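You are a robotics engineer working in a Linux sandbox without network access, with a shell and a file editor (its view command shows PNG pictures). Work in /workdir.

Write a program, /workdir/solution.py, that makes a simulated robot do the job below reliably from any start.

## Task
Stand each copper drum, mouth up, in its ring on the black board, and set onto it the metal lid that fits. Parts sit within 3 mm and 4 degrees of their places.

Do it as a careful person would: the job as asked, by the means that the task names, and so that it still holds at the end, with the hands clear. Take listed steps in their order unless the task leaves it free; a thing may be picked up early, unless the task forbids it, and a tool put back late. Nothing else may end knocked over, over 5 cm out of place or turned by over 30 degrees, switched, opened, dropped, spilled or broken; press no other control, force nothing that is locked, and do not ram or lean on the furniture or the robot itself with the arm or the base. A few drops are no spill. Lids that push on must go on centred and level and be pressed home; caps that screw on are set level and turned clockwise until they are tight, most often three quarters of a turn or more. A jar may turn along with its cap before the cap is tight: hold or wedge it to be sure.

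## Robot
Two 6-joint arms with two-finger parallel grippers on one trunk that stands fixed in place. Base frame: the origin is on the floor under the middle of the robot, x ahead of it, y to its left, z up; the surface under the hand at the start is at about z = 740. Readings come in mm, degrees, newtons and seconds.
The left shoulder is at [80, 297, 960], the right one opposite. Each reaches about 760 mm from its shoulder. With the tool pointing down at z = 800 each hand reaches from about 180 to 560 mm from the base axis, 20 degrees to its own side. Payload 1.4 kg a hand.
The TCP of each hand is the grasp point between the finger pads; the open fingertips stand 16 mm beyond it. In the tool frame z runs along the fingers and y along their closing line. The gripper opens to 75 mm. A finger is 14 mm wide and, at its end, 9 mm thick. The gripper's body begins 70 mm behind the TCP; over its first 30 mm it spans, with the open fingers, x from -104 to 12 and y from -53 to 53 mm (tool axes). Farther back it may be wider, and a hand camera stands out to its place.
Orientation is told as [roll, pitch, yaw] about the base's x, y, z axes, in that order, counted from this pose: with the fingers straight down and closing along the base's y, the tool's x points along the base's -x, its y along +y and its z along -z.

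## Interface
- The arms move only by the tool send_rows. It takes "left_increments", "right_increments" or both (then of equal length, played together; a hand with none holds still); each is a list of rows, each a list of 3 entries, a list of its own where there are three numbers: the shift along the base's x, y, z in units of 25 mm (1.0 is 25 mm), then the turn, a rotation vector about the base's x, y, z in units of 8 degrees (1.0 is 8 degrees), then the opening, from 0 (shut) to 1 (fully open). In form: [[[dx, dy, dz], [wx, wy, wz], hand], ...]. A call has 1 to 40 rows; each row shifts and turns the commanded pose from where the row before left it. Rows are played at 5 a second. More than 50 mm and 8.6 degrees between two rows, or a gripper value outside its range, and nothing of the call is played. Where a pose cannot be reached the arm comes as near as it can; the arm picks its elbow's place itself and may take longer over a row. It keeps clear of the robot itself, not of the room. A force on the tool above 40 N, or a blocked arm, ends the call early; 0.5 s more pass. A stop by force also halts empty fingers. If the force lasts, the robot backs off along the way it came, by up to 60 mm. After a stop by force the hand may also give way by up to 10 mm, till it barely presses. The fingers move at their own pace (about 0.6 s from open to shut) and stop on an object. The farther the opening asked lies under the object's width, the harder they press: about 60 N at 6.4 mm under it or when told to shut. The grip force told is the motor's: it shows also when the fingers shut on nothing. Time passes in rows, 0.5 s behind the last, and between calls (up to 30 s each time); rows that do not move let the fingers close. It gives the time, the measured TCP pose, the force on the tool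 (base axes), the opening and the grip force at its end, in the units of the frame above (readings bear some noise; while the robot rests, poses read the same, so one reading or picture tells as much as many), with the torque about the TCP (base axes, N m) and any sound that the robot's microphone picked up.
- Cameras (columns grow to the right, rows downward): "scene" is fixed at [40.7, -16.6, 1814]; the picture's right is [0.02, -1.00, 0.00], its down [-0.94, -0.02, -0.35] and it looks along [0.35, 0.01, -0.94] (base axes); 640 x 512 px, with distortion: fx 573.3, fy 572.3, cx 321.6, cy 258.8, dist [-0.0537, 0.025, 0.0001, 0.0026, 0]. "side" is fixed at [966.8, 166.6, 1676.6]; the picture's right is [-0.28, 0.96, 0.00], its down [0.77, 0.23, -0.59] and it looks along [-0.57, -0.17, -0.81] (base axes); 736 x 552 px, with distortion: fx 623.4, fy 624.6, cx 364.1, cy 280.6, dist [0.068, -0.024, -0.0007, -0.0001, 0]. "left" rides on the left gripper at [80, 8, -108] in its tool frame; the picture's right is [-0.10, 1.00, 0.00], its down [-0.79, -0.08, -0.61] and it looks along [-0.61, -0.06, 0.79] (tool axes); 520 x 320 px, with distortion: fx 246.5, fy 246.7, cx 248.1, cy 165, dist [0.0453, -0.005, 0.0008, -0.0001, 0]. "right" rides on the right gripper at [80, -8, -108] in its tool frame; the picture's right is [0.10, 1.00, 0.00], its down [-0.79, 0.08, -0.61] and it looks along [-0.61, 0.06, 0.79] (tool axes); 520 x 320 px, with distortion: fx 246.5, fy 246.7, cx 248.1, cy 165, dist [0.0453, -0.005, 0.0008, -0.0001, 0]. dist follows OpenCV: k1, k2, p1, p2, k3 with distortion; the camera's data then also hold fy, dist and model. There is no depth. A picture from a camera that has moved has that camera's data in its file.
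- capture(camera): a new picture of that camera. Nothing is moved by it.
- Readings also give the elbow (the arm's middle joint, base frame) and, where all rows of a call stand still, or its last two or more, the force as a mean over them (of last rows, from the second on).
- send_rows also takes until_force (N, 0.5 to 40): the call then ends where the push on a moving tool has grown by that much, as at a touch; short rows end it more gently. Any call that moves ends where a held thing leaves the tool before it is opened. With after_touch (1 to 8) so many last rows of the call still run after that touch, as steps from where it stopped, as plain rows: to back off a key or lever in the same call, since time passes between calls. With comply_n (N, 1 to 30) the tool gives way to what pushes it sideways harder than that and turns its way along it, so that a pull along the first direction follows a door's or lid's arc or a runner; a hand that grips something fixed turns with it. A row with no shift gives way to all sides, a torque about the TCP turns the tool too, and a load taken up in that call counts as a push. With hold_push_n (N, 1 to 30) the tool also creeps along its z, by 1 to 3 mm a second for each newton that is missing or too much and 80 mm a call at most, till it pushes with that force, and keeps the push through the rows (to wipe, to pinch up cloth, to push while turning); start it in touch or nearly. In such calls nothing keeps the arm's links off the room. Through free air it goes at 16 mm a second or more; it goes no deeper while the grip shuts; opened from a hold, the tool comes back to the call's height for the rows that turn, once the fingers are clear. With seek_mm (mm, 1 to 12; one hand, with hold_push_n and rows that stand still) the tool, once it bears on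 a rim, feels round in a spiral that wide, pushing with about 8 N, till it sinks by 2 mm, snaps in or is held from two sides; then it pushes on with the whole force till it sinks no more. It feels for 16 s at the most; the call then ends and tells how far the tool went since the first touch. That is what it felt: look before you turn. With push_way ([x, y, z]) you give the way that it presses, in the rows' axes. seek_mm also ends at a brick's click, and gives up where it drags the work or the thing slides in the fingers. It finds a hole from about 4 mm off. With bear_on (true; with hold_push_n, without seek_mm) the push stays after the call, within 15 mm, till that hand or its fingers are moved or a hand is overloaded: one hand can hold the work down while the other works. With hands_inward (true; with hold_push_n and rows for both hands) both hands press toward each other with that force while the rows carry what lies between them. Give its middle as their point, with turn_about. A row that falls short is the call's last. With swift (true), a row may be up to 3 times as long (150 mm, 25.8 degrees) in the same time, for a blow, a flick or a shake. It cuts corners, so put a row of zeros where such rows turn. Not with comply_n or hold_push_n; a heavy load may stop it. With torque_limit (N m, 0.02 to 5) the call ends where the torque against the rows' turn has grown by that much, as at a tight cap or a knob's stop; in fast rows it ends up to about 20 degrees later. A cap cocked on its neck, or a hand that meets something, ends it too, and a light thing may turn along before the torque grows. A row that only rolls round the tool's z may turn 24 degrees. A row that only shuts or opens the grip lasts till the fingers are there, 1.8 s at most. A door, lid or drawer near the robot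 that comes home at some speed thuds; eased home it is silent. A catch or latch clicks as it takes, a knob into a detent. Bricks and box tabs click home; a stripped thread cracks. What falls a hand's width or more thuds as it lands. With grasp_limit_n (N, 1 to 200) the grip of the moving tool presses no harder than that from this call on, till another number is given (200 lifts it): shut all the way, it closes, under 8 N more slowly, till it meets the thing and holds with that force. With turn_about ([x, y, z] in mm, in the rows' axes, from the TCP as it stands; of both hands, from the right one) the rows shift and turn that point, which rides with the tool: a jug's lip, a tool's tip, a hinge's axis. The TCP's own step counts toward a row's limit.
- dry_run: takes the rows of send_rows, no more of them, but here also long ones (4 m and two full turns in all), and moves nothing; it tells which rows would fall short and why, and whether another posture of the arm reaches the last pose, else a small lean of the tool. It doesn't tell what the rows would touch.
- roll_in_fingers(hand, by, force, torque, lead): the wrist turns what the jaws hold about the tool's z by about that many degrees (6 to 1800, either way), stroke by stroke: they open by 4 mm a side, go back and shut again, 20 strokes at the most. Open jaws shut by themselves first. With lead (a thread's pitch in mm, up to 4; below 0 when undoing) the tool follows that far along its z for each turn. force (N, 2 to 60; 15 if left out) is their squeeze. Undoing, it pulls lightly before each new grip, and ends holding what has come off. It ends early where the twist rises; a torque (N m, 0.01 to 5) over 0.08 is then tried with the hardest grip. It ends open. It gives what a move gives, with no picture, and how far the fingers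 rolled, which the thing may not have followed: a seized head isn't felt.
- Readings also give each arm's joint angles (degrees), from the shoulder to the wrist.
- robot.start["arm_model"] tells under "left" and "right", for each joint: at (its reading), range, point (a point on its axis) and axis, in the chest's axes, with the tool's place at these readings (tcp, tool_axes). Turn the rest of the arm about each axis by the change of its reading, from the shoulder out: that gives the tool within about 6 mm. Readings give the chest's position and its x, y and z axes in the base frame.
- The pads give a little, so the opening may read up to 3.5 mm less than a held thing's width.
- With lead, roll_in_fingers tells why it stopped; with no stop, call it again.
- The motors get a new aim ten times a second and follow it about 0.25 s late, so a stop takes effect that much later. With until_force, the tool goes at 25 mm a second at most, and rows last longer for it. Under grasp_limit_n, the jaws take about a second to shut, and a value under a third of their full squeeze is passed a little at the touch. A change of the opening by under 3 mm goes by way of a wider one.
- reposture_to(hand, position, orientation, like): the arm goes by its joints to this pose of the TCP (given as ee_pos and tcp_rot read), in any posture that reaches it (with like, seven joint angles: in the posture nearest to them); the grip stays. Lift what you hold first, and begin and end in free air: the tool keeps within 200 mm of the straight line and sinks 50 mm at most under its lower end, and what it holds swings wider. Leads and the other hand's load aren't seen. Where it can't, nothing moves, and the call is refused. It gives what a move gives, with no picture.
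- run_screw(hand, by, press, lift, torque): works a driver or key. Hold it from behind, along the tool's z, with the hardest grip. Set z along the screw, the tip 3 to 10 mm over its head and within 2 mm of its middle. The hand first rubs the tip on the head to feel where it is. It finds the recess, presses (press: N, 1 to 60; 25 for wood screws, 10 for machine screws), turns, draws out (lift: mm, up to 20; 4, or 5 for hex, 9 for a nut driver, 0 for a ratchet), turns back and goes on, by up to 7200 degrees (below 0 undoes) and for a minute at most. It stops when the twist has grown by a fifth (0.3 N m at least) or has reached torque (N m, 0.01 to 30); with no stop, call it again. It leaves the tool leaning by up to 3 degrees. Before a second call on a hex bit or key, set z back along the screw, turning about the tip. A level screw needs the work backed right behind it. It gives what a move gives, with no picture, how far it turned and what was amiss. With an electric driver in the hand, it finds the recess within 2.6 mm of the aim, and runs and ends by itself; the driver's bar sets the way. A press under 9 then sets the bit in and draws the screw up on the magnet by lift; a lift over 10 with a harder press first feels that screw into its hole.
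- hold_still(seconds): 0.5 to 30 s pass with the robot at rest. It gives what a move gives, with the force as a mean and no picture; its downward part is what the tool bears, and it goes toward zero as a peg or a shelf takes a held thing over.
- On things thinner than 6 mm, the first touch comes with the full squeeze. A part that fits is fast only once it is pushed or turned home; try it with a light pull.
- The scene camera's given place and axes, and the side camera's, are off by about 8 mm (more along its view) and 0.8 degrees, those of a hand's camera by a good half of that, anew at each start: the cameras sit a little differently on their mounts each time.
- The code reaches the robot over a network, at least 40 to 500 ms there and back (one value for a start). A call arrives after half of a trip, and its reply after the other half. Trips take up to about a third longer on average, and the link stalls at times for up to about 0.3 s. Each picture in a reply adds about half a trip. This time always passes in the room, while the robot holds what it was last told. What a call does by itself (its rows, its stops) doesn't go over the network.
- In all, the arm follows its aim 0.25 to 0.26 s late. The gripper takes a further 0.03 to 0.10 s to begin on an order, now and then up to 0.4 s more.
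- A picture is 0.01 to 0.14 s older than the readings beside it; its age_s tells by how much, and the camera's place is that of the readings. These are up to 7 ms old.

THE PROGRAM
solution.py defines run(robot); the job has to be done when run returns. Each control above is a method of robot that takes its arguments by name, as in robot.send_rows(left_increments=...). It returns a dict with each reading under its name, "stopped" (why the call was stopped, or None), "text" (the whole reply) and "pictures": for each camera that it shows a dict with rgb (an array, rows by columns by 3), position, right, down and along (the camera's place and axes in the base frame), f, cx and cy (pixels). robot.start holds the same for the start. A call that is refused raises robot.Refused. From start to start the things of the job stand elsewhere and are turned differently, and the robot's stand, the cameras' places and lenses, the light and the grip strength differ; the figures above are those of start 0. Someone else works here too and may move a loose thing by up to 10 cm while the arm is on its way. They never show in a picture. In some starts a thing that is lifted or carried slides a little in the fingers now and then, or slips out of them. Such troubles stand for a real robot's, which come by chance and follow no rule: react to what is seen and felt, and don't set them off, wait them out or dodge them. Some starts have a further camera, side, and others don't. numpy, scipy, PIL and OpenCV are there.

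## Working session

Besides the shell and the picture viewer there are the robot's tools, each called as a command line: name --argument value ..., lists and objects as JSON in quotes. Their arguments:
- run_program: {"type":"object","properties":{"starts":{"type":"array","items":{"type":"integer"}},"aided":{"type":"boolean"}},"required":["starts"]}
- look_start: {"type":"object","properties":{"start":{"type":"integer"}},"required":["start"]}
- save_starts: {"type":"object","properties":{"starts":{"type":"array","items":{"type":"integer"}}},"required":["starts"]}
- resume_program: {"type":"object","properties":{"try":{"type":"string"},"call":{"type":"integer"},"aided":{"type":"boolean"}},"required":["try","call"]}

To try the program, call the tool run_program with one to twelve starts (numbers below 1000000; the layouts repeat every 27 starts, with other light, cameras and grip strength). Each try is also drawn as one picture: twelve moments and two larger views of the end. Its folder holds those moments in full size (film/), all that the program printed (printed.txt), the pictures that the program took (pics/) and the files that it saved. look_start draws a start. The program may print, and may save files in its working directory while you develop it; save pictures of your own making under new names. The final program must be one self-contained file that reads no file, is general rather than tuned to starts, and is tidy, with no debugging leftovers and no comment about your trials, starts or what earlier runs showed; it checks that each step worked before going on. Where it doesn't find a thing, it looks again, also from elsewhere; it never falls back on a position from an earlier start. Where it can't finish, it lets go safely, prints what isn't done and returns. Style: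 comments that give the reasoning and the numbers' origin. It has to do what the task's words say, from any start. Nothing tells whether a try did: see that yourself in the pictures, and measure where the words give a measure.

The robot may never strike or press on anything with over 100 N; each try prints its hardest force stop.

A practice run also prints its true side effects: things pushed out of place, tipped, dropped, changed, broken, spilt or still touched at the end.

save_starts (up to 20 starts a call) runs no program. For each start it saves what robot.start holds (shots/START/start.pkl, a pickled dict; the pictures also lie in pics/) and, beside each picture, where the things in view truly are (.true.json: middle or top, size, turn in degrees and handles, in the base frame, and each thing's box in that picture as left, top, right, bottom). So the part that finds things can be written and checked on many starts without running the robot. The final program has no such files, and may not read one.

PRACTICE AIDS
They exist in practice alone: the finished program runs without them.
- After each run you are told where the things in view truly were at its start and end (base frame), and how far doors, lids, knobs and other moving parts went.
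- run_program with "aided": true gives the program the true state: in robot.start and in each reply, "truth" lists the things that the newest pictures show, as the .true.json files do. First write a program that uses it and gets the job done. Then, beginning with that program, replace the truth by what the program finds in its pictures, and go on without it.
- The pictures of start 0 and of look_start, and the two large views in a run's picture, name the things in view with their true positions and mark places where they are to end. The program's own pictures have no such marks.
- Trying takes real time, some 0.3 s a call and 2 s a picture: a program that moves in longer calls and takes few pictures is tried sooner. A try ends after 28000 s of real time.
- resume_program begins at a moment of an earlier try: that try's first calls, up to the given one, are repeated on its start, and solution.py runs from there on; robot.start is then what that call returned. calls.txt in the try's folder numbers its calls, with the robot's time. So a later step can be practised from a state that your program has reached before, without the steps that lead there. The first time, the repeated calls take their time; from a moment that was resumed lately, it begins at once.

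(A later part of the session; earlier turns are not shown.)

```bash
        arm, part, in_hand = self.held
        goal = arm.within_reach(shifted(end, hover * UP) @ inverse(in_hand))
        track = (arm.chain.forward(arm.route(goal, False)) @ in_hand)[:, :3, 3] * [1, 1, 0] + TABLE_Z * UP
        tops = [tube.frame[2, 3] + tube.top for tube in self.obstacles(part)
                if tube.clearance(track).min() < part.radius + 30.0]
        above_underside = (arm.tool - arm.tool @ in_hand)[2, 3]
        self.travel(arm, goal, max(tops + [TABLE_Z + 5.0]) + 25.0 + above_underside, 30.0)

    def tool_for(self, held, seat, height):
        """The tool pose that holds the part square over the seat, at a height."""
        arm = self.held[0]
        wanted = pose(seat[:3, 3] + height * seat[:3, 2], swing(held[:3, 2], seat[:3, 2]) @ held[:3, :3])
        return wanted @ inverse(held) @ arm.tool

    def let_go(self, opening):
        arm = self.held[0]
        self.held = None
        arm.grip(opening)
        arm.move(arm.tool @ pose((0, 0, -40.0)), 10.0)

    def put_down(self, spot):
        """Set the held part on the table."""
        arm, part, _ = self.held
        self.carry(spot, 25.0)
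        held = self.check_hold(arm.look())
        arm.settle(self.tool_for(held, spot, 4.0), 8.0, within=2.5)
        arm.move(self.tool_for(self.check_hold(arm.look()), spot, -6.0), 4.0)      # the soft arm takes up the excess
        part.pose = pose(spot[:3, 3])
        self.let_go(working_opening(part))

    def seat_part(self, plan):
        """Line the held part up over its seat, lower it, and let go once it is seen to be home."""
        arm, part, _ = self.held
        seat, board = self.seat(part), self.board
        # A ring is a funnel 18 mm deep that opens 4 mm wider than the wall; a lid's plug has far less play.
        hover, within = (26.0, 2.0) if part.is_drum else (11.0, 1.0)
        self.carry(spun(board @ seat, plan.put_yaw), hover + 22.0)
        lowered, tries = False, 0
        for _ in range(14):
            view = arm.look()
            held = self.check_hold(view)
            board = self.see_board(view, board, part, held)
            offset = (inverse(board @ seat) @ held)[:3, 3]
            aside, tilt = np.hypot(*offset[:2]), angle_between(held[:3, 2], board[:3, 2])
            note("  OFFSET", offset, round(tilt, 1), "lowered" if lowered else "")
            if lowered and offset[2] < 2.0 and aside < 3.0:
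                break
            tries += 1
            lined_up = aside < within + 0.15 * tries and tilt < 2.0 + 0.2 * tries and offset[2] < hover + 6.0
            if lined_up or (lowered and aside < 2.5):
                arm.move(self.tool_for(held, board @ seat, -3.0), 5.0)
                lowered = True
            else:
                arm.settle(self.tool_for(held, board @ seat, hover), 8.0, within=within)
                lowered = False
        else:
            raise Trouble(f"the {part.name} does not go home")
        part.pose = self.board @ inverse(board) @ held
        self.let_go(18.0 if part.is_drum else 44.0)
        self.inspect(arm, part, board)

    def inspect(self, arm, part, board):
        """Measure a placed part against its seat."""
        view, seat = arm.look(), self.seat(part)
        match = self.see(view, part, board @ inverse(self.board) @ part.pose, 9.0, IN_HAND)
        board = self.see_board(view, board, part, match.pose)
        part.pose = self.board @ inverse(board) @ match.pose
        offset = inverse(self.board @ seat) @ part.pose
        tilt = angle_between(offset[:3, 2], UP)
        note("  INSPECT", part.name, round(match.score, 2), offset[:3, 3], round(tilt, 1))
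        part.seated = match.share > 0.55 and np.hypot(*offset[:2, 3]) < 2.5 and offset[2, 3] < 2.5 and tilt < 2.5
        if part.seated:
            part.pose = self.board @ seat @ pose((*offset[:2, 3], 0))

    def transfer(self, part):
        seat = self.board @ self.seat(part)
        easy = [lean for lean in LEANS if abs(lean) <= EASY_LEAN]
        plan, spot = self.plan(part, part.pose, seat, easy, True), None
        if plan is None:
            plan, spot = self.plan_via_table(part, seat, easy)
        if plan is None:
            raise Trouble(f"no hand reaches the {part.name}")
        note("PLAN", part.name, plan.arm.side, part.pose[:3, 3], plan.grasp[:3, 3], "lean", round(np.degrees(np.arcsin(plan.grasp[0, 2]))), plan.pick_yaw, plan.put_yaw, round(plan.cost, 1), None if spot is None else spot[:3, 3])
        start = self.pick(part, plan)
        if spot is None:
            self.seat_part(plan)
        else:
            self.put_down(spun(shifted(spot, (start[2, 3] - TABLE_Z) * UP), plan.put_yaw))

    def work(self):
        self.get_bearings()
        for _ in range(24):
            self.survey()
            to_do = [drum for drum in self.drums if not drum.seated] or [lid for lid in self.lids if not lid.seated]
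            found = [part for part in to_do if part.pose is not None]
            if not found:
                return
            try:
                self.transfer(found[0])
            except Trouble as trouble:
                print(f"Taking stock again: {trouble}.")
                if self.held:
                    self.held[1].pose = None
                    self.let_go(KNOB_OPENING)
            for arm in self.arms:
                self.park(arm)


def run(robot):
    job = Job(robot)
    try:
        job.work()
    except (Trouble, robot.Refused) as trouble:
        print(f"Stopping: {trouble}.")
    left = [part.name for part in job.parts if not part.seated]
    print("Not in place: " + ", ".join(left) + "." if left else "All drums stand in their rings with their lids on.")
E
cat > dev/hook.py <<'E'


# ======== development only
import pickle, time as _t
np.set_printoptions(suppress=True, linewidth=200, precision=1)
_REC = None
def note(*a):
    print(f"[{_REC.n:3d} p{_REC.pic:3d}]" if _REC else "", *[round(float(x), 2) if isinstance(x, (float, np.floating)) else x for x in a])
class _Rec:
    def __init__(s, r): s.r, s.start, s.Refused, s.log, s.n, s.pic = r, r.start, r.Refused, [], 0, 0; s.keep('start', {}, r.start)
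    def keep(s, k, kw, out):
        o = dict(out); o['pictures'] = {c: {a: b for a, b in p.items() if a != 'rgb'} for c, p in out['pictures'].items()}; s.log.append((k, kw, o))
    def __getattr__(s, k):
        def f(**kw):
            out = getattr(s.r, k)(**kw); s.n += 1; s.pic += k == 'capture'; s.keep(k, kw, out)
            if out.get('stopped'): note('STOPPED', out['stopped'])
            extra = [x for x in out if 'sound' in x or 'heard' in x or 'short' in x]
            if extra: note('EXTRA', {x: out[x] for x in extra})
            return out
        return f
_move = Arm.move
def _mv(self, goal, *a, **k):
    t0 = self.tool; _move(self, goal, *a, **k)
    note('      mv', self.side[0], goal[:3, 3], 'len', np.linalg.norm(goal[:3, 3] - t0[:3, 3]), 'err', difference(self.tool, goal), 'F', _REC.log[-1][2].get(self.side + '_wrist_force'))
Arm.move = _mv
_run = run
def run(robot):
    global _REC
    _REC = _Rec(robot); t = _t.process_time()
    try: _run(_REC)
    finally:
        print('cpu', _t.process_time() - t)
        if not hasattr(robot, 'replay'): pickle.dump(_REC.log, open('log.pkl', 'wb'))
E
cat > build.sh <<'E'
#!/bin/sh
cat /workdir/src/[a-z]_*.py /workdir/dev/hook.py > /workdir/dev/sol.py
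[ "$1" = "off" ] || cp /workdir/dev/sol.py /workdir/solution.py
E
./build.sh; export OMP_NUM_THREADS=1 OPENBLAS_NUM_THREADS=1; python3 dev/t1.py 3 7 > /tmp/o1 & python3 dev/t1.py 12 16 > /tmp/o2; wait; cat /tmp/o1 /tmp/o2
```

```text
/dev/vda        252G  1.8G   80G   3% /
 3 scene 1.08 0.85 B[354.5  13.8 739.5] 0.5 0.94 | 0.52/0.41 0.89/0.39 0.92/0.38 0.94/0.43 0.86/0.49 0.94/0.49 2.8
 3 side  1.06 0.86 B[372.1  26.9 729.9] -0.3 0.90 | 0.93/0.33 0.90/0.25 0.78/0.25 0.93/0.56 0.93/0.52 0.93/0.48 2.6
 4 scene 1.10 0.83 B[ 365.1 -195.3  729.1] 0.1 0.95 | 0.55/0.43 0.91/0.38 0.93/0.27 0.94/0.36 0.73/0.47 0.94/0.44 2.6
 4 side  1.07 0.83 B[ 375.5 -192.4  746.5] -0.4 0.56 | 0.52/0.25 0.82/0.41 0.30/0.31 0.82/0.46 0.94/0.43 0.94/0.41 2.5
 5 scene 1.09 0.83 B[ 349.5 -231.9  741.3] 0.2 0.95 | 0.59/0.35 0.92/0.35 0.93/0.37 0.94/0.51 0.73/0.42 0.94/0.44 2.5
 5 side  1.06 0.85 B[ 340.1 -218.6  743.4] 0.0 0.74 | 0.90/0.24 0.43/0.27 0.74/0.22 0.83/0.58 0.91/0.42 0.74/0.45 2.6
 6 scene 1.07 0.89 B[ 289.4 -197.3  742.5] -0.3 0.95 | 0.94/0.30 0.94/0.34 0.93/0.34 0.94/0.48 0.84/0.44 0.94/0.44 2.6
 6 side  1.05 0.90 B[ 305.1 -207.8  745.8] -0.1 0.19 | 0.40/0.32 0.43/0.43 0.69/0.28 0.48/0.31 0.91/0.36 0.94/0.22 2.6
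12 scene 1.06 0.87 B[ 332.  -153.5  744.1] 0.2 0.94 | 0.93/0.36 0.91/0.26 0.92/0.28 0.94/0.44 0.00/0.50 0.94/0.44 2.7
12 side  1.07 0.87 B[ 336.4 -174.1  745.9] 0.3 0.82 | 0.94/0.42 0.88/0.27 0.92/0.27 0.93/0.51 0.92/0.49 0.93/0.52 2.6
13 scene 1.03 0.86 B[ 302.7 -188.7  733.3] -0.3 0.80 | 0.00/0.32 0.79/0.26 0.92/0.28 0.94/0.38 0.66/0.44 0.94/0.44 2.5
13 side  1.03 0.88 B[ 305.5 -193.2  737.2] 0.0 0.91 | 0.82/0.43 0.93/0.36 0.91/0.34 0.94/0.47 0.93/0.46 0.94/0.46 2.5
14 scene 1.06 0.88 B[ 394.8 -202.2  744.8] 0.0 0.95 | 0.86/0.44 0.85/0.31 0.92/0.32 0.94/0.44 0.94/0.44 0.94/0.44 2.6
14 side  1.05 0.89 B[ 371.  -190.5  741.9] 0.4 0.92 | 0.93/0.22 0.86/0.32 0.92/0.27 0.88/0.51 0.93/0.47 0.90/0.47 2.5
15 scene 1.03 0.86 B[ 372.1 -213.   742.5] -0.5 0.76 | 0.91/0.40 0.89/0.25 0.94/0.35 0.94/0.47 0.00/0.49 0.94/0.49 2.6
15 side  1.04 0.85 B[ 368.  -183.4  733.1] -0.1 0.39 | 0.88/0.20 0.88/0.20 0.76/0.15 0.00/0.44 0.44/0.44 0.46/0.35 2.8
```

```bash
cd /workdir && cat build.sh && cat dev/hook.py && cat src/a_geometry.py && cat src/b_vision.py
```

```text
#!/bin/sh
cat /workdir/src/[a-z]_*.py /workdir/dev/hook.py > /workdir/dev/sol.py
[ "$1" = "off" ] || cp /workdir/dev/sol.py /workdir/solution.py


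# ======== development only
import pickle, time as _t
np.set_printoptions(suppress=True, linewidth=200, precision=1)
_REC = None
def note(*a):
    print(f"[{_REC.n:3d} p{_REC.pic:3d}]" if _REC else "", *[round(float(x), 2) if isinstance(x, (float, np.floating)) else x for x in a])
class _Rec:
    def __init__(s, r): s.r, s.start, s.Refused, s.log, s.n, s.pic = r, r.start, r.Refused, [], 0, 0; s.keep('start', {}, r.start)
    def keep(s, k, kw, out):
        o = dict(out); o['pictures'] = {c: {a: b for a, b in p.items() if a != 'rgb'} for c, p in out['pictures'].items()}; s.log.append((k, kw, o))
    def __getattr__(s, k):
        def f(**kw):
            out = getattr(s.r, k)(**kw); s.n += 1; s.pic += k == 'capture'; s.keep(k, kw, out)
            if out.get('stopped'): note('STOPPED', out['stopped'])
            extra = [x for x in out if 'sound' in x or 'heard' in x or 'short' in x]
            if extra: note('EXTRA', {x: out[x] for x in extra})
            return out
        return f
_move = Arm.move
def _mv(self, goal, *a, **k):
    t0 = self.tool; _move(self, goal, *a, **k)
    note('      mv', self.side[0], goal[:3, 3], 'len', np.linalg.norm(goal[:3, 3] - t0[:3, 3]), 'err', difference(self.tool, goal), 'F', _REC.log[-1][2].get(self.side + '_wrist_force'))
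Arm.move = _mv
_run = run
def run(robot):
    global _REC
    _REC = _Rec(robot); t = _t.process_time()
    try: _run(_REC)
    finally:
        print('cpu', _t.process_time() - t)
        if not hasattr(robot, 'replay'): pickle.dump(_REC.log, open('log.pkl', 'wb'))
"""Stand three copper drums in their rings on the black board, then set a lid on each.

The readings of these soft arms are degrees off, so nothing is placed by the readings alone:
  1. The fixed cameras find the board and the parts roughly, by their round edges.
  2. Each hand looks at the board from a few sides. That tells its joints' zero errors, and the
     fingers in its picture tell where its camera really sits.
  3. A drum is wider than the jaws open and is taken by its wall; a lid is taken by its knob. The hand
     camera steers the grasp, then measures the held part and its seat in one picture until they agree.
  4. Each placed part is inspected. Whatever was moved, lost or badly seated is found and taken again.

Units: mm and degrees. A pose is a 4 x 4 matrix in the base frame; a part's origin is the middle of its
underside, with z along its axis.
"""
import itertools
from dataclasses import dataclass

import cv2
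import numpy as np
from scipy.ndimage import gaussian_filter1d
from scipy.optimize import least_squares
from scipy.spatial.transform import Rotation

TABLE_Z = 740.0                                  # from the robot's description
TOOL_DOWN = np.diag([-1.0, 1.0, -1.0])           # the tool's axes at roll = pitch = yaw = 0
UP = np.array([0.0, 0.0, 1.0])

# The parts' dimensions, measured in close pictures. Tuples run small, medium, large.
SIZES = ("small", "medium", "large")
DRUM_RADIUS = (46.5, 53.5, 61.5)                 # over the rolled rim
DRUM_HEIGHT = (52.0, 60.0, 68.0)
WALL_INSET = 2.0                                 # from that radius to the middle of the wall
LID_RADIUS = (48.5, 55.5, 63.5)
DOME_RADIUS = (37.1, 43.0, 49.7)
PLUG_HEIGHT = 5.0                                # the plug under a lid's flange, which enters the drum
KNOB_RADIUS, KNOB_MIDDLE, LID_HEIGHT = 14.0, 41.0, 49.0
BOARD_HALF_WIDTH, BOARD_ENDS, BOARD_HEIGHT = 76.0, (-215.0, 185.6), 5.0
RING_Y = (124.6, 0.0, -138.6)                    # along the board, from its medium ring
RING_MARGIN, RING_TOP = 9.1, 23.0                # outer radius beyond the drum's; top over the table


# ---------------------------------------------------------------- poses

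def turn(vector):
    """Rotation matrices for rotation vectors in degrees."""
    vector = np.asarray(vector, float)
    matrix = Rotation.from_rotvec(vector.reshape(-1, 3), degrees=True).as_matrix()
    return matrix.reshape(vector.shape[:-1] + (3, 3))


def pose(position=(0, 0, 0), axes=np.eye(3)):
    position, axes = np.asarray(position, float), np.asarray(axes, float)
    out = np.zeros(np.broadcast_shapes(position.shape[:-1], axes.shape[:-2]) + (4, 4))
    out[..., :3, :3], out[..., :3, 3], out[..., 3, 3] = axes, position, 1.0
    return out


def inverse(frame):
    return np.linalg.inv(frame)


def carry_points(frame, points):
    return points @ np.swapaxes(frame[..., :3, :3], -1, -2) + frame[..., None, :3, 3]


def shifted(frame, by):
    return pose(frame[..., :3, 3] + by, frame[..., :3, :3])


def nudged(frame, step):
    """The pose shifted by step[:3] and turned about its own origin by step[3:], in base axes."""
    return pose(frame[..., :3, 3] + step[..., :3], turn(step[..., 3:]) @ frame[..., :3, :3])


def difference(to, origin):
    """The step for which nudged(origin, step) is `to`."""
    rotation = to[..., :3, :3] @ np.swapaxes(origin[..., :3, :3], -1, -2)
    vector = Rotation.from_matrix(rotation.reshape(-1, 3, 3)).as_rotvec(degrees=True)
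    return np.concatenate([to[..., :3, 3] - origin[..., :3, 3], vector.reshape(rotation.shape[:-1])], -1)


def angle_between(a, b):
    return np.degrees(np.arctan2(np.linalg.norm(np.cross(a, b)), a @ b))


def swing(a, b):
    """The least rotation that takes direction a to direction b."""
    axis = np.cross(a, b)
    return turn(axis / (np.linalg.norm(axis) + 1e-12) * angle_between(a, b))


def grid(*ranges):
    return np.stack(np.meshgrid(*ranges, indexing="ij"), -1).reshape(-1, len(ranges)).astype(float)


def span(reach, step):
    return np.arange(-(reach // step), reach // step + 1) * step


# ---------------------------------------------------------------- what the things look like

BRIGHT, STEEL, COPPER = range(3)                 # colour channels, see View
CONTRAST = np.array([30.0, 12.0, 20.0])          # grey levels across a clear edge in each of them
RIDGE = 0                                        # in place of an edge's sign: a thin bright line


@dataclass
class Edges:
    """Sample points on the edges of a thing, in its own frame.

    An edge shows when the line of sight, `rise` above it, has moved outward by `least` to `most`
    from the circle of `radius` that it lies on. That covers the ways a round thing hides itself.
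    """
    point: np.ndarray
    outward: np.ndarray
    along: np.ndarray
    channel: np.ndarray
    sign: np.ndarray                             # +1: the channel is higher inside; -1: outside
    radius: np.ndarray
    rise: np.ndarray
    least: np.ndarray
    most: np.ndarray

    def __getitem__(self, chosen):
        return Edges(*(field[chosen] for field in vars(self).values()))

    def __add__(self, other):
        return Edges(*map(np.concatenate, zip(vars(self).values(), vars(other).values())))

    def placed(self, frame):
        axes = frame[:3, :3].T
        return Edges(carry_points(frame, self.point), self.outward @ axes, self.along @ axes,
                     *list(vars(self).values())[3:])

    def facing(self, eye):
        sight = eye[..., None, :] - self.point
        reached = self.radius[:, None] * self.outward + sight * (self.rise / sight[..., 2])[..., None]
        moved = np.hypot(reached[..., 0], reached[..., 1]) - self.radius
        return (moved > self.least) & (moved < self.most)


def edges_at(point, outward, along, channel, sign, radius=1e4, rise=10.0, least=-np.inf, most=np.inf):
    rest = (np.full(len(point), value) for value in (channel, sign, radius, rise, least, most))
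    return Edges(point, np.broadcast_to(outward, point.shape), np.broadcast_to(along, point.shape), *rest)


def circle(radius, z, channel, sign, y=0.0, count=72, **gate):
    angle = np.arange(count) * 2 * np.pi / count
    outward = np.stack([np.cos(angle), np.sin(angle), 0 * angle], 1)
    return edges_at(radius * outward + [0, y, z], outward, np.cross(UP, outward), channel, sign, radius, **gate)


def line(start, end, outward, pitch, **gate):
    """A straight edge that is dark on its inner side."""
    start, end = np.array(start, float), np.array(end, float)
    length = np.linalg.norm(end - start)
    count = max(1, round(length / pitch))
    point = start + np.outer((np.arange(count) + 0.5) / count, end - start)
    return edges_at(point, np.array(outward, float), (end - start) / length, BRIGHT, -1, **gate)


def drum_edges(size):
    radius, height = DRUM_RADIUS[size], DRUM_HEIGHT[size]
    rim = circle(radius - 1.7, height - 1.7, BRIGHT, RIDGE)
    far_lip = circle(radius - 0.7, height - 1.4, STEEL, 1, most=0.0)
    foot = circle(radius - 4.4, 5.9, COPPER, 1, least=1.5)
    floor = circle(radius - 5.5, 5.6, BRIGHT, 1, rise=height - 5.6, most=-1.5)
    return rim + far_lip + foot + floor


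def lid_edges(size):
    radius = LID_RADIUS[size]
    flange = circle(radius - 0.3, 7.0, STEEL, 1, count=108, rise=KNOB_MIDDLE - 7.0,
                    least=KNOB_RADIUS + 8.0 - radius)
    dome = circle(DOME_RADIUS[size], 8.3, BRIGHT, -1, least=-1.0)
    return flange + dome


def board_edges():
    rings = [circle(radius + RING_MARGIN, RING_TOP, BRIGHT, 1, y) for radius, y in zip(DRUM_RADIUS, RING_Y)]
    half, (low, high) = BOARD_HALF_WIDTH, BOARD_ENDS
    corners = [(half, low), (half, high), (-half, high), (-half, low)]
    out = rings[0] + rings[1] + rings[2]
    for index, outward in enumerate([(1, 0, 0), (0, 1, 0), (-1, 0, 0), (0, -1, 0)]):
        a, b = corners[index], corners[(index + 1) % 4]
        # The board's flank is as dark as its top: the outline is its foot on the near side, its top on the far.
        out += line((*a, 0.4), (*b, 0.4), outward, 6.0, least=0.0)
        out += line((*a, BOARD_HEIGHT), (*b, BOARD_HEIGHT), outward, 6.0, most=0.0)
    return out


def finger_edges(opening):
    """The fingers' outline as a hand camera sees it, in the tool's frame."""
    out = []
    for side in (-1, 1):
        def at(x, thickness, z):
            return x, side * (opening / 2 + thickness), z
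        out += [line(at(7.2, 0.6, 13.8), at(7.2, 1.6, 13.8), (0, 0, 1), 0.25),
                line(at(7.2, 3.1, 7), at(7.2, 6.3, -11), (0, side, 0), 1.8),
                line(at(7.2, 9.7, -20), at(7.2, 20.1, -45), (0, side, 0), 2.0),
                line(at(-16.2, 0, 4), at(-31.6, 0, -20), (0, -side, 0), 2.5)]
    return sum(out[1:], out[0])


def finger_corners(opening, side):
    """Corners of a finger, a wedge that grows from its tip to the gripper's body, in the tool's frame."""
    corners = [(7, 0, 15), (7, 4, 15), (-6, 0, 14), (-6, 4, 14), (-16, 0, 4), (7, 0, -70), (7, 23, -50), (7, 25, -72),
               (-60, 0, -66), (-60, 20, -66)]
    return (np.array(corners) + [0, opening / 2, 0]) * [1, side, 1]


@dataclass
class Tube:
    """An upright hollow cylinder in `frame`: what hides things from a camera or stands in a hand's way."""
    frame: np.ndarray
    inner: float
    outer: float
    foot: float
    top: float

    def hides(self, points, eye, margin=2.5):
        back = inverse(self.frame)
        start, sight = carry_points(back, points), carry_points(back, eye[None])[0]
        sight = sight - start
        enter, leave = (np.clip((z - start[..., 2]) / sight[..., 2], 0, 1) for z in (self.foot, self.top))
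        start, sight = start[..., :2], sight[..., :2]
        nearest = np.clip(-(start * sight).sum(-1) / ((sight ** 2).sum(-1) + 1e-9), enter, leave)
        distance = [np.linalg.norm(start + t[..., None] * sight, axis=-1) for t in (nearest, enter, leave)]
        return ((leave - enter > 1e-3) & (distance[0] < self.outer + margin)
                & (np.maximum(distance[1], distance[2]) > self.inner - margin))

    def clearance(self, points):
        local = carry_points(inverse(self.frame), points)
        radius = np.hypot(local[..., 0], local[..., 1])
        beside = np.maximum(np.maximum(radius - self.outer, self.inner - radius), 0)
        return np.hypot(beside, np.maximum(local[..., 2] - self.top, 0))


class Part:
    """A drum or a lid, with the pose at which it was last seen (None while it is not found)."""

    def __init__(self, kind, size):
        self.kind, self.size, self.name = kind, size, f"{SIZES[size]} {kind}"
        self.is_drum = kind == "drum"
        self.edges = drum_edges(size) if self.is_drum else lid_edges(size)
        self.radius = (DRUM_RADIUS if self.is_drum else LID_RADIUS)[size]
        self.height = DRUM_HEIGHT[size] if self.is_drum else LID_HEIGHT
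        self.pose = None
        self.seated = False

    def tubes(self, frame=None):
        frame = self.pose if frame is None else frame
        if frame is None:
            return []
        if self.is_drum:
            return [Tube(frame, self.radius - 3.5, self.radius, 5.0, self.height), Tube(frame, 0, self.radius - 4, 0, 5.0)]
        return [Tube(frame, 0, self.radius, PLUG_HEIGHT, 7.5), Tube(frame, 0, DOME_RADIUS[self.size], 0, 18.0),
                Tube(frame, 0, KNOB_RADIUS, 18.0, LID_HEIGHT)]


def ring_tubes(board):
    return [Tube(board @ pose((0, y, 0)), radius + 2.0, radius + RING_MARGIN, 0, RING_TOP - 1.0)
            for radius, y in zip(DRUM_RADIUS, RING_Y)]


# ---------------------------------------------------------------- finding things in a picture

def stated_placement(picture):
    u, _, v = np.linalg.svd(np.array([picture["right"], picture["down"], picture["along"]]).T)
    return pose(picture["position"], u @ v)


@dataclass
class Match:
    pose: np.ndarray
    share: float                                 # of the edge samples that should show, those that do
    weakest: float                               # that share for the sort of edge that shows least
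    count: int                                   # how many should show

    @property
    def score(self):
        """Near 1 for the thing itself. Another round thing matches one sort of edge, but not all."""
        return (0.65 * self.share + 0.35 * self.weakest) * self.count / (self.count + 10.0)


class View:
    """A picture, the pose of its camera, and the search for known edges in it."""

    def __init__(self, picture, placement, tint=None):
        self.placement, self.eye = placement, placement[:3, 3]
        self.focal = np.array([picture["f"], picture.get("fy", picture["f"])])
        self.centre = np.array([picture["cx"], picture["cy"]])
        self.lens = np.array(picture.get("dist", np.zeros(5)), float)
        self.rgb = np.asarray(picture["rgb"], np.float32)
        self.free = np.zeros(self.rgb.shape[:2], np.uint8)      # where no border or finger is in the way
        self.free[4:-4, 4:-4] = 1
        self.tint = self.table_tint() if tint is None else tint
        # With the table's colour divided out, it is zero in both colour channels, in light and in shade.
        red, green, blue = np.moveaxis(self.rgb / self.tint, 2, 0)
        self.channels = np.stack([self.rgb.mean(2), blue - green, 1.5 * (red - green)]).astype(np.float32)
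        self.smooth = np.stack([cv2.GaussianBlur(channel, (0, 0), 1.0) for channel in self.channels])

    def table_tint(self):
        """The commonest colour on the bench in front of the robot, with green as 1."""
        spots = grid(np.arange(300, 680, 6), np.arange(-600, 400, 6), [TABLE_Z])
        column, row, inside = self.pixels(spots)
        colour = cv2.blur(self.rgb, (3, 3))[row[inside], column[inside]]
        colour = colour[(colour[:, 1] > 70) & (colour.max(1) < 245)]
        if len(colour) < 50:
            return np.array([1.1, 1.0, 0.8])                    # the bench's tan under white light
        ratio = colour / colour[:, 1:2]
        tint = np.median(ratio, 0)
        for width in (0.08, 0.05, 0.03, 0.03):
            tint = np.average(ratio, 0, np.exp(-0.5 * (((ratio - tint) / width) ** 2).sum(1)) + 1e-9)
        return tint

    def blank(self, outline):
        """Leave out the convex patch round these points, with 4 pixels to spare."""
        hull = cv2.convexHull(np.rint(self.project(outline)).astype(np.int32))
        cv2.fillConvexPoly(self.free, hull, 0)
        cv2.polylines(self.free, [hull], True, 0, 8)

    def project(self, points):
        local = (points - self.eye) @ self.placement[:3, :3]
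        depth = np.maximum(local[..., 2], 1.0)
        x, y = np.clip(local[..., 0] / depth, -2, 2), np.clip(local[..., 1] / depth, -2, 2)
        k1, k2, p1, p2, k3 = self.lens
        r2 = x * x + y * y
        near = np.minimum(r2, 2.0)                              # the lens formula holds inside the picture only
        gain = 1 + near * (k1 + near * (k2 + near * k3))
        bent = [x * gain + 2 * p1 * x * y + p2 * (r2 + 2 * x * x), y * gain + p1 * (r2 + 2 * y * y) + 2 * p2 * x * y]
        return np.stack(bent, -1) * self.focal + self.centre

    def pixels(self, points):
        spot = np.rint(self.project(points)).astype(int)
        height, width = self.free.shape
        column, row = np.clip(spot[..., 0], 0, width - 1), np.clip(spot[..., 1], 0, height - 1)
        return column, row, self.free[row, column] > 0

    def showing(self, edges, frame, tubes):
        points = carry_points(frame, edges.point)
        eye = carry_points(inverse(frame), self.eye[None])[..., 0, :]
        shown = edges.facing(eye) & self.pixels(points)[2]
        for tube in tubes:
            shown &= ~tube.hides(points, self.eye)
        return shown

    def contrast(self, edges, frames, width):
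        """For many poses at once: how clearly the colours differ `width` to either side of the edges."""
        inner, outer = (self.pixels(carry_points(frames, edges.point + side * width * edges.outward))
                        for side in (-1, 1))
        step = self.smooth[edges.channel, inner[1], inner[0]] - self.smooth[edges.channel, outer[1], outer[0]]
        return np.clip(edges.sign * step / CONTRAST[edges.channel], -0.5, 1.0) * inner[2]

    def candidates(self, edges, frames, width, tubes, keep, apart):
        """The most promising of these poses, some way apart. Sparse first passes save time."""
        edges = edges[edges.sign != RIDGE]
        always = edges[edges.facing(carry_points(inverse(frames[len(frames) // 2]), self.eye[None])[0])]
        for samples, survivors in ((12, 2500), (40, 250)):
            if len(frames) > survivors:
                sparse = always[np.linspace(0, len(always.point) - 1, samples).astype(int)]
                frames = frames[np.argsort(-self.contrast(sparse, frames, width).sum(-1))[:survivors]]
        shown = self.showing(edges, frames, tubes)
        merit = (self.contrast(edges, frames, width) * shown).sum(-1) / (shown.sum(-1) + 0.15 * len(edges.point))
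        chosen = []
        for frame in frames[np.argsort(-merit)]:
            if all(np.linalg.norm(frame[:3, 3] - other[:3, 3]) > apart for other in chosen):
                chosen.append(frame)
                if len(chosen) == keep:
                    break
        return chosen

    def trace(self, edges, frame, reach):
        """Search up to `reach` pixels across each edge: the place found, the way searched, and whether it is clear."""
        spot, ahead, out = (self.project(carry_points(frame, edges.point + 0.5 * way))
                            for way in (0, edges.along, edges.outward))
        normal = (ahead - spot)[:, ::-1] * [1, -1]
        normal *= (np.sign((normal * (out - spot)).sum(1)) / (np.linalg.norm(normal, axis=1) + 1e-9))[:, None]
        pitch, pad = 0.25, 12                                   # pixels a sample; samples for the filter's ends
        offsets = span(reach + pad * pitch, pitch)
        path = (spot[:, None] + offsets[:, None] * normal[:, None]).astype(np.float32)
        profiles = np.stack([cv2.remap(channel, path[..., 0], path[..., 1], cv2.INTER_CUBIC,
                                       borderMode=cv2.BORDER_REPLICATE) for channel in self.channels])
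        rows = np.arange(len(spot))
        profile = profiles[edges.channel, rows]
        slope = -edges.sign[:, None] * gaussian_filter1d(profile, 0.8 / pitch, order=1) / pitch
        crest = -gaussian_filter1d(profile, 1.0 / pitch, order=2) / pitch ** 2
        response = np.where(edges.sign[:, None] == RIDGE, crest, slope)[:, pad - 1:1 - pad]
        offsets = offsets[pad:-pad]
        before, here, after = response[:, :-2], response[:, 1:-1], response[:, 2:]
        peaks = np.where((here > before) & (here >= after), here, 0)
        best = (peaks * np.exp(-0.5 * (offsets / reach) ** 2)).argmax(1)
        a, b, c = before[rows, best], here[rows, best], after[rows, best]
        offset = offsets[best] + pitch * np.clip(0.5 * (a - c) / (a - 2 * b + c - 1e-9), -1, 1)
        # A clear edge blurred over a few pixels has a slope of at least a sixth of its contrast a pixel.
        return spot + offset[:, None] * normal, normal, peaks[rows, best] > CONTRAST[edges.channel] / 6.0

    def fit(self, edges, start, expected, slack, tubes=(), reaches=(6, 4, 3, 2, 2)):
        """Move the edges from `start` onto those in the picture. `slack` is how far (mm along x, y, z; degrees
        about them) the thing is likely to be from `expected`; it decides what the picture leaves open."""
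        frame = start
        for reach in reaches:
            shown = edges[self.showing(edges, frame, tubes)]
            if len(shown.point) < 10:
                return Match(frame, 0.0, 0.0, 0)
            found, normal, clear = self.trace(shown, frame, reach)
            for _ in range(3):
                trials = nudged(frame, np.vstack([np.zeros(6), 0.01 * np.eye(6)]))
                miss = ((self.project(carry_points(trials, shown.point)) - found) * normal).sum(-1)
                slope = (miss[1:] - miss[0]) / 0.01
                # Cauchy weights drop false edges. Neighbouring samples err alike, so each counts as 1.4 pixels.
                weight = clear / (1 + (miss[0] / (0.25 * reach)) ** 2) / 1.4 ** 2
                pull = 1 / np.square(slack)
                step = np.linalg.solve((slope * weight) @ slope.T + np.diag(pull),
                                       (slope * weight) @ miss[0] + pull * difference(frame, expected))
                frame = nudged(frame, -step)
        hit, sort = clear & (np.abs(miss[0]) < 0.9), 3 * shown.channel + shown.sign
        shares = [hit[sort == one].mean() for one in np.unique(sort) if (sort == one).sum() >= 10]
        return Match(frame, hit.mean(), min(shares, default=0.0), len(hit))

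    def find(self, edges, frames, slack, tubes=(), width=3.0, keep=3, apart=10.0):
        """Fits from the most promising of these poses, the best first."""
        starts = self.candidates(edges, frames, width, tubes, keep, apart)
        return sorted((self.fit(edges, start, start, slack, tubes) for start in starts), key=lambda m: -m.score)
```

```bash
cd /workdir && cat src/c_arm.py
```

```text
# ---------------------------------------------------------------- the arms

FULL_OPENING = 75.0
SHOULDER, UPPER_ARM, ELBOW, WRIST_PITCH, WRIST_SWAY, WRIST_ROLL = range(6)
STRAIGHT_ELBOW = 28.0                            # the arm is straight at 14; closer than this it steers badly
FRICTION_LAG = np.array([0.2, 0.6, 0.5, 0.45, 0.3, 0.25])       # how far each joint trails a slow move, measured
ZERO_ERROR = np.array([1.5, 1.5, 1.5, 3.0, 3.0, 4.0])           # likely size of each joint's zero error


class Trouble(Exception):
    """A step did not work; the job takes stock and tries again."""


class Chain:
    """An arm's six joints, from the robot's own description of it."""

    def __init__(self, start, side):
        model = start["arm_model"][side]
        used = [index for index, axis in enumerate(model["axis"]) if np.any(axis)]
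        chest = pose(start["chest position"], np.array(start["chest axes"]).T)
        self.rest = np.array(model["at"])[used]
        self.low, self.high = np.array(model["range"])[used].T
        self.points = carry_points(chest, np.array(model["point"])[used])
        axes = np.array(model["axis"])[used] @ chest[:3, :3].T
        self.axes = axes / np.linalg.norm(axes, axis=1, keepdims=True)
        self.tool = chest @ pose(model["tcp"], Rotation.from_matrix(np.array(model["tool_axes"]).T).as_matrix())
        self.foot = self.points[SHOULDER, :2]

    def links(self, joints):
        frames = [np.eye(4)]
        for index, (axis, point) in enumerate(zip(self.axes, self.points)):
            rotation = turn((joints[..., index] - self.rest[index])[..., None] * axis)
            frames.append(frames[-1] @ pose(point - rotation @ point, rotation))
        return frames[1:]

    def forward(self, joints):
        return self.links(joints)[-1] @ self.tool

    def bearing(self, position):
        offset = position[..., :2] - self.foot
        return np.degrees(np.arctan2(offset[..., 1], offset[..., 0]))

    def solve(self, goal, seed=None):
        """Joint angles for tool poses, by damped Newton steps, and how far (mm) they fall short."""
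        if seed is None:
            seed = np.broadcast_to([0.0, 35.0, 80.0, 55.0, 90.0, 0.0], goal.shape[:-2] + (6,)).copy()
            away = self.bearing(goal[..., :3, 3]) - self.bearing(self.points[WRIST_PITCH])
            seed[..., SHOULDER] = self.rest[SHOULDER] + away * self.axes[SHOULDER, 2]
        joints = np.broadcast_to(seed, goal.shape[:-2] + (6,)).copy()
        scale = np.array([1, 1, 1, 4.0, 4.0, 4.0])              # a degree counts as 4 mm, the wrist's length
        for _ in range(16):
            links = self.links(joints)
            tool = links[-1] @ self.tool
            miss = difference(goal, tool) * scale
            if np.abs(miss).max() < 0.01:
                break
            columns = []
            for link, axis, point in zip(links, self.axes, self.points):
                axis, point = link[..., :3, :3] @ axis, link[..., :3, :3] @ point + link[..., :3, 3]
                columns.append(np.concatenate([np.radians(np.cross(axis, tool[..., :3, 3] - point)), axis], -1))
            slope = np.stack(columns, -2) * scale
            step = np.linalg.solve(slope @ np.swapaxes(slope, -1, -2) + 0.01 * np.eye(6), slope @ miss[..., None])[..., 0]
            joints += step / np.maximum(1, np.abs(step).max(-1, keepdims=True) / 35.0)
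            joints[..., ELBOW] = np.maximum(joints[..., ELBOW], 17.0)    # never fold the elbow downward
        joints[..., WRIST_ROLL] = (joints[..., WRIST_ROLL] + 180) % 360 - 180
        return joints, np.linalg.norm(miss, axis=-1)


class Arm:
    """One arm with its hand and camera. Poses are true ones, as far as the calibration knows them."""

    def __init__(self, robot, side):
        self.robot, self.side = robot, side
        self.chain = Chain(robot.start, side)
        self.zero = np.zeros(6)                  # true joint angles less the read ones
        self.tint = None
        self.joints = None
        self.read(robot.hold_still(seconds=0.5))
        self.stated_mount = inverse(self.chain.forward(self.joints)) @ stated_placement(self.picture())
        self.mount = self.stated_mount
        self.aim = self.joints.copy()            # the joint angles of the commanded pose
        self.heading = np.zeros(6)               # the side of its friction band that each joint rests on, -1 to 1
        self.opening = self.width

    @property
    def tool(self):
        return self.chain.forward(self.joints + self.zero)

    def read(self, reply):
        axes = Rotation.from_euler("xyz", reply[f"{self.side}_tcp_rot"], degrees=True).as_matrix() @ TOOL_DOWN
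        self.joints = self.chain.solve(pose(reply[f"{self.side}_ee_pos"], axes), self.joints)[0]
        self.width = reply[f"{self.side}_gripper_width"]

    def picture(self):
        picture = self.robot.capture(camera=self.side)["pictures"][self.side]
        return picture

    def look(self):
        picture = self.picture()
        self.joints = self.chain.solve(stated_placement(picture) @ inverse(self.stated_mount), self.joints)[0]
        return self.view_of(picture, self.joints)

    def view_of(self, picture, joints):
        tool = self.chain.forward(joints + self.zero)
        view = View(picture, tool @ self.mount, self.tint)
        for side in (-1, 1):
            view.blank(carry_points(tool, finger_corners(self.width, side)))
        view.blank(carry_points(tool, grid([-40, 10], [-60, 60], [-64, -80])))      # the gripper's body
        return view

    def find_mount(self, pictures):
        """Shift the camera on its mount until the fingers lie where its pictures show them."""
        # The fingers are dark in every picture, and what lies behind them is bright in some.
        brightest = np.max([picture["rgb"] for picture in pictures], 0)
        view = View({**pictures[0], "rgb": brightest}, self.stated_mount, np.ones(3))
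        shifts = pose(grid(*[span(15, 1.5)] * 3))               # three times the mounts' stated error
        match = view.find(finger_edges(self.width), shifts, [8, 8, 8, 0.01, 0.01, 0.01], width=1.5, keep=8, apart=3.0)[0]
        if match.share > 0.6:
            self.mount = inverse(match.pose) @ self.stated_mount
        return match

    def strain(self, goal):
        """How awkward tool poses are for the arm: 0 is easy, infinite is out of reach."""
        joints, short = self.chain.solve(goal)
        read = joints - self.zero
        room = np.minimum(read - self.chain.low, self.chain.high - read)
        room[..., ELBOW] = np.minimum(room[..., ELBOW], read[..., ELBOW] - STRAIGHT_ELBOW + 3.0)
        cost = (np.maximum(0, 15.0 - room) ** 2).sum(-1) / 20.0
        return np.where((short < 0.5) & (room.min(-1) > 3.0), cost, np.inf)

    def within_reach(self, goal):
        """The pose, or else the same place with the fingers pointing a little farther out."""
        outward = turn(self.chain.bearing(goal[:3, 3]) * UP)[:, 0]
        leans = np.outer(np.arange(0, 46, 3), np.cross(outward, UP))
        options = nudged(goal, np.hstack([0 * leans, leans]))
        reachable = np.isfinite(self.strain(options))
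        if not reachable.any():
            raise Trouble(f"the {self.side} arm cannot reach {goal[:3, 3].round()}")
        return options[reachable.argmax()]

    def route(self, goal, straight, start=None):
        """True joint angles along the way: a straight line, or a sweep of the joints that keeps its height."""
        start = self.joints + self.zero if start is None else start
        end, short = self.chain.solve(goal, start if straight else None)
        if short > 3.0:
            raise Trouble(f"the {self.side} arm cannot reach {goal[:3, 3].round()}")
        share = np.linspace(0, 1, 25)[:, None]
        joints = start + share * (end - start)
        frames = self.chain.forward(joints)
        chord = frames[0, :3, 3] + share * (frames[-1, :3, 3] - frames[0, :3, 3])
        held = slice(0, 3) if straight else slice(2, 3)
        frames[:, held, 3] = chord[:, held]
        return self.chain.solve(frames, joints)[0]

    def move(self, goal, stride=30.0, straight=True):
        """Go to a tool pose at up to `stride` mm a row, leading each joint by its friction lag."""
        way = self.route(goal, straight) - self.zero
        frames = self.chain.forward(way)
        steps = difference(frames[1:], frames[:-1])
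        effort = np.maximum(np.linalg.norm(steps[:, :3], axis=1) / stride, np.linalg.norm(steps[:, 3:], axis=1) / 6.0)
        done = np.concatenate([[0], np.cumsum(effort + 1e-6)])
        count = int(np.ceil(1.3 * done[-1]))
        share = np.arange(1, count + 1) / count
        share = 0.5 * share + 0.25 * (1 - np.cos(np.pi * share))            # ease in and out
        way = np.stack([np.interp(share * done[-1], done, joint) for joint in way.T], 1)
        # What the aim leads by beyond friction is the load; it is kept. A joint that reverses crosses its whole band.
        load = np.clip(self.aim - self.joints - FRICTION_LAG * self.heading, -3.0, 3.0)
        aims = []
        for before, after in zip([self.joints, *way], way):
            self.heading = np.clip(self.heading + (after - before) / 0.1, -1, 1)
            aims.append(after + load + FRICTION_LAG * self.heading)
        self.play(np.array(aims + aims[-1:]))

    def play(self, aims):
        frames = self.chain.forward(np.vstack([self.aim, aims]))
        rows = []
        for step in difference(frames[1:], frames[:-1]):
            parts = int(max(np.linalg.norm(step[:3]) / 49.0, np.linalg.norm(step[3:]) / 8.4)) + 1   # a row's limits
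            rows += [[list(step[:3] / parts / 25.0), list(step[3:] / parts / 8.0),
                      min(1.0, self.opening / FULL_OPENING)]] * parts
        for first in range(0, len(rows), 40):
            reply = self.robot.send_rows(**{f"{self.side}_increments": rows[first:first + 40]})
            self.read(reply)
            if reply["stopped"]:
                self.aim, self.heading = self.joints.copy(), np.zeros(6)
                raise Trouble(f"the {self.side} arm was stopped: {reply['stopped']}")
        self.aim = aims[-1]

    def settle(self, goal, stride=10.0, within=1.5):
        """Move, then make up for what friction and load left over."""
        for _ in range(3):
            self.move(goal, stride)
            if np.linalg.norm(self.tool[:3, 3] - goal[:3, 3]) < within:
                break

    def grip(self, opening):
        self.opening = opening
        self.play(np.array([self.aim] * 2))

    def rise_to(self, height, stride=20.0):
        tool = self.tool
        if tool[2, 3] < height - 5.0:
            self.move(self.within_reach(shifted(tool, (height - tool[2, 3]) * UP)), stride)

    def looking_from(self, bearing, distance, height, yaw=None, lean=0.0):
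        """The tool pose at this bearing and distance from the shoulder; with no yaw, turned along the arm."""
        position = np.append(self.chain.foot, height) + distance * turn(bearing * UP)[:, 0]
        return pose(position, turn((bearing if yaw is None else yaw) * UP) @ turn([0, -lean, 0]) @ TOOL_DOWN)
```

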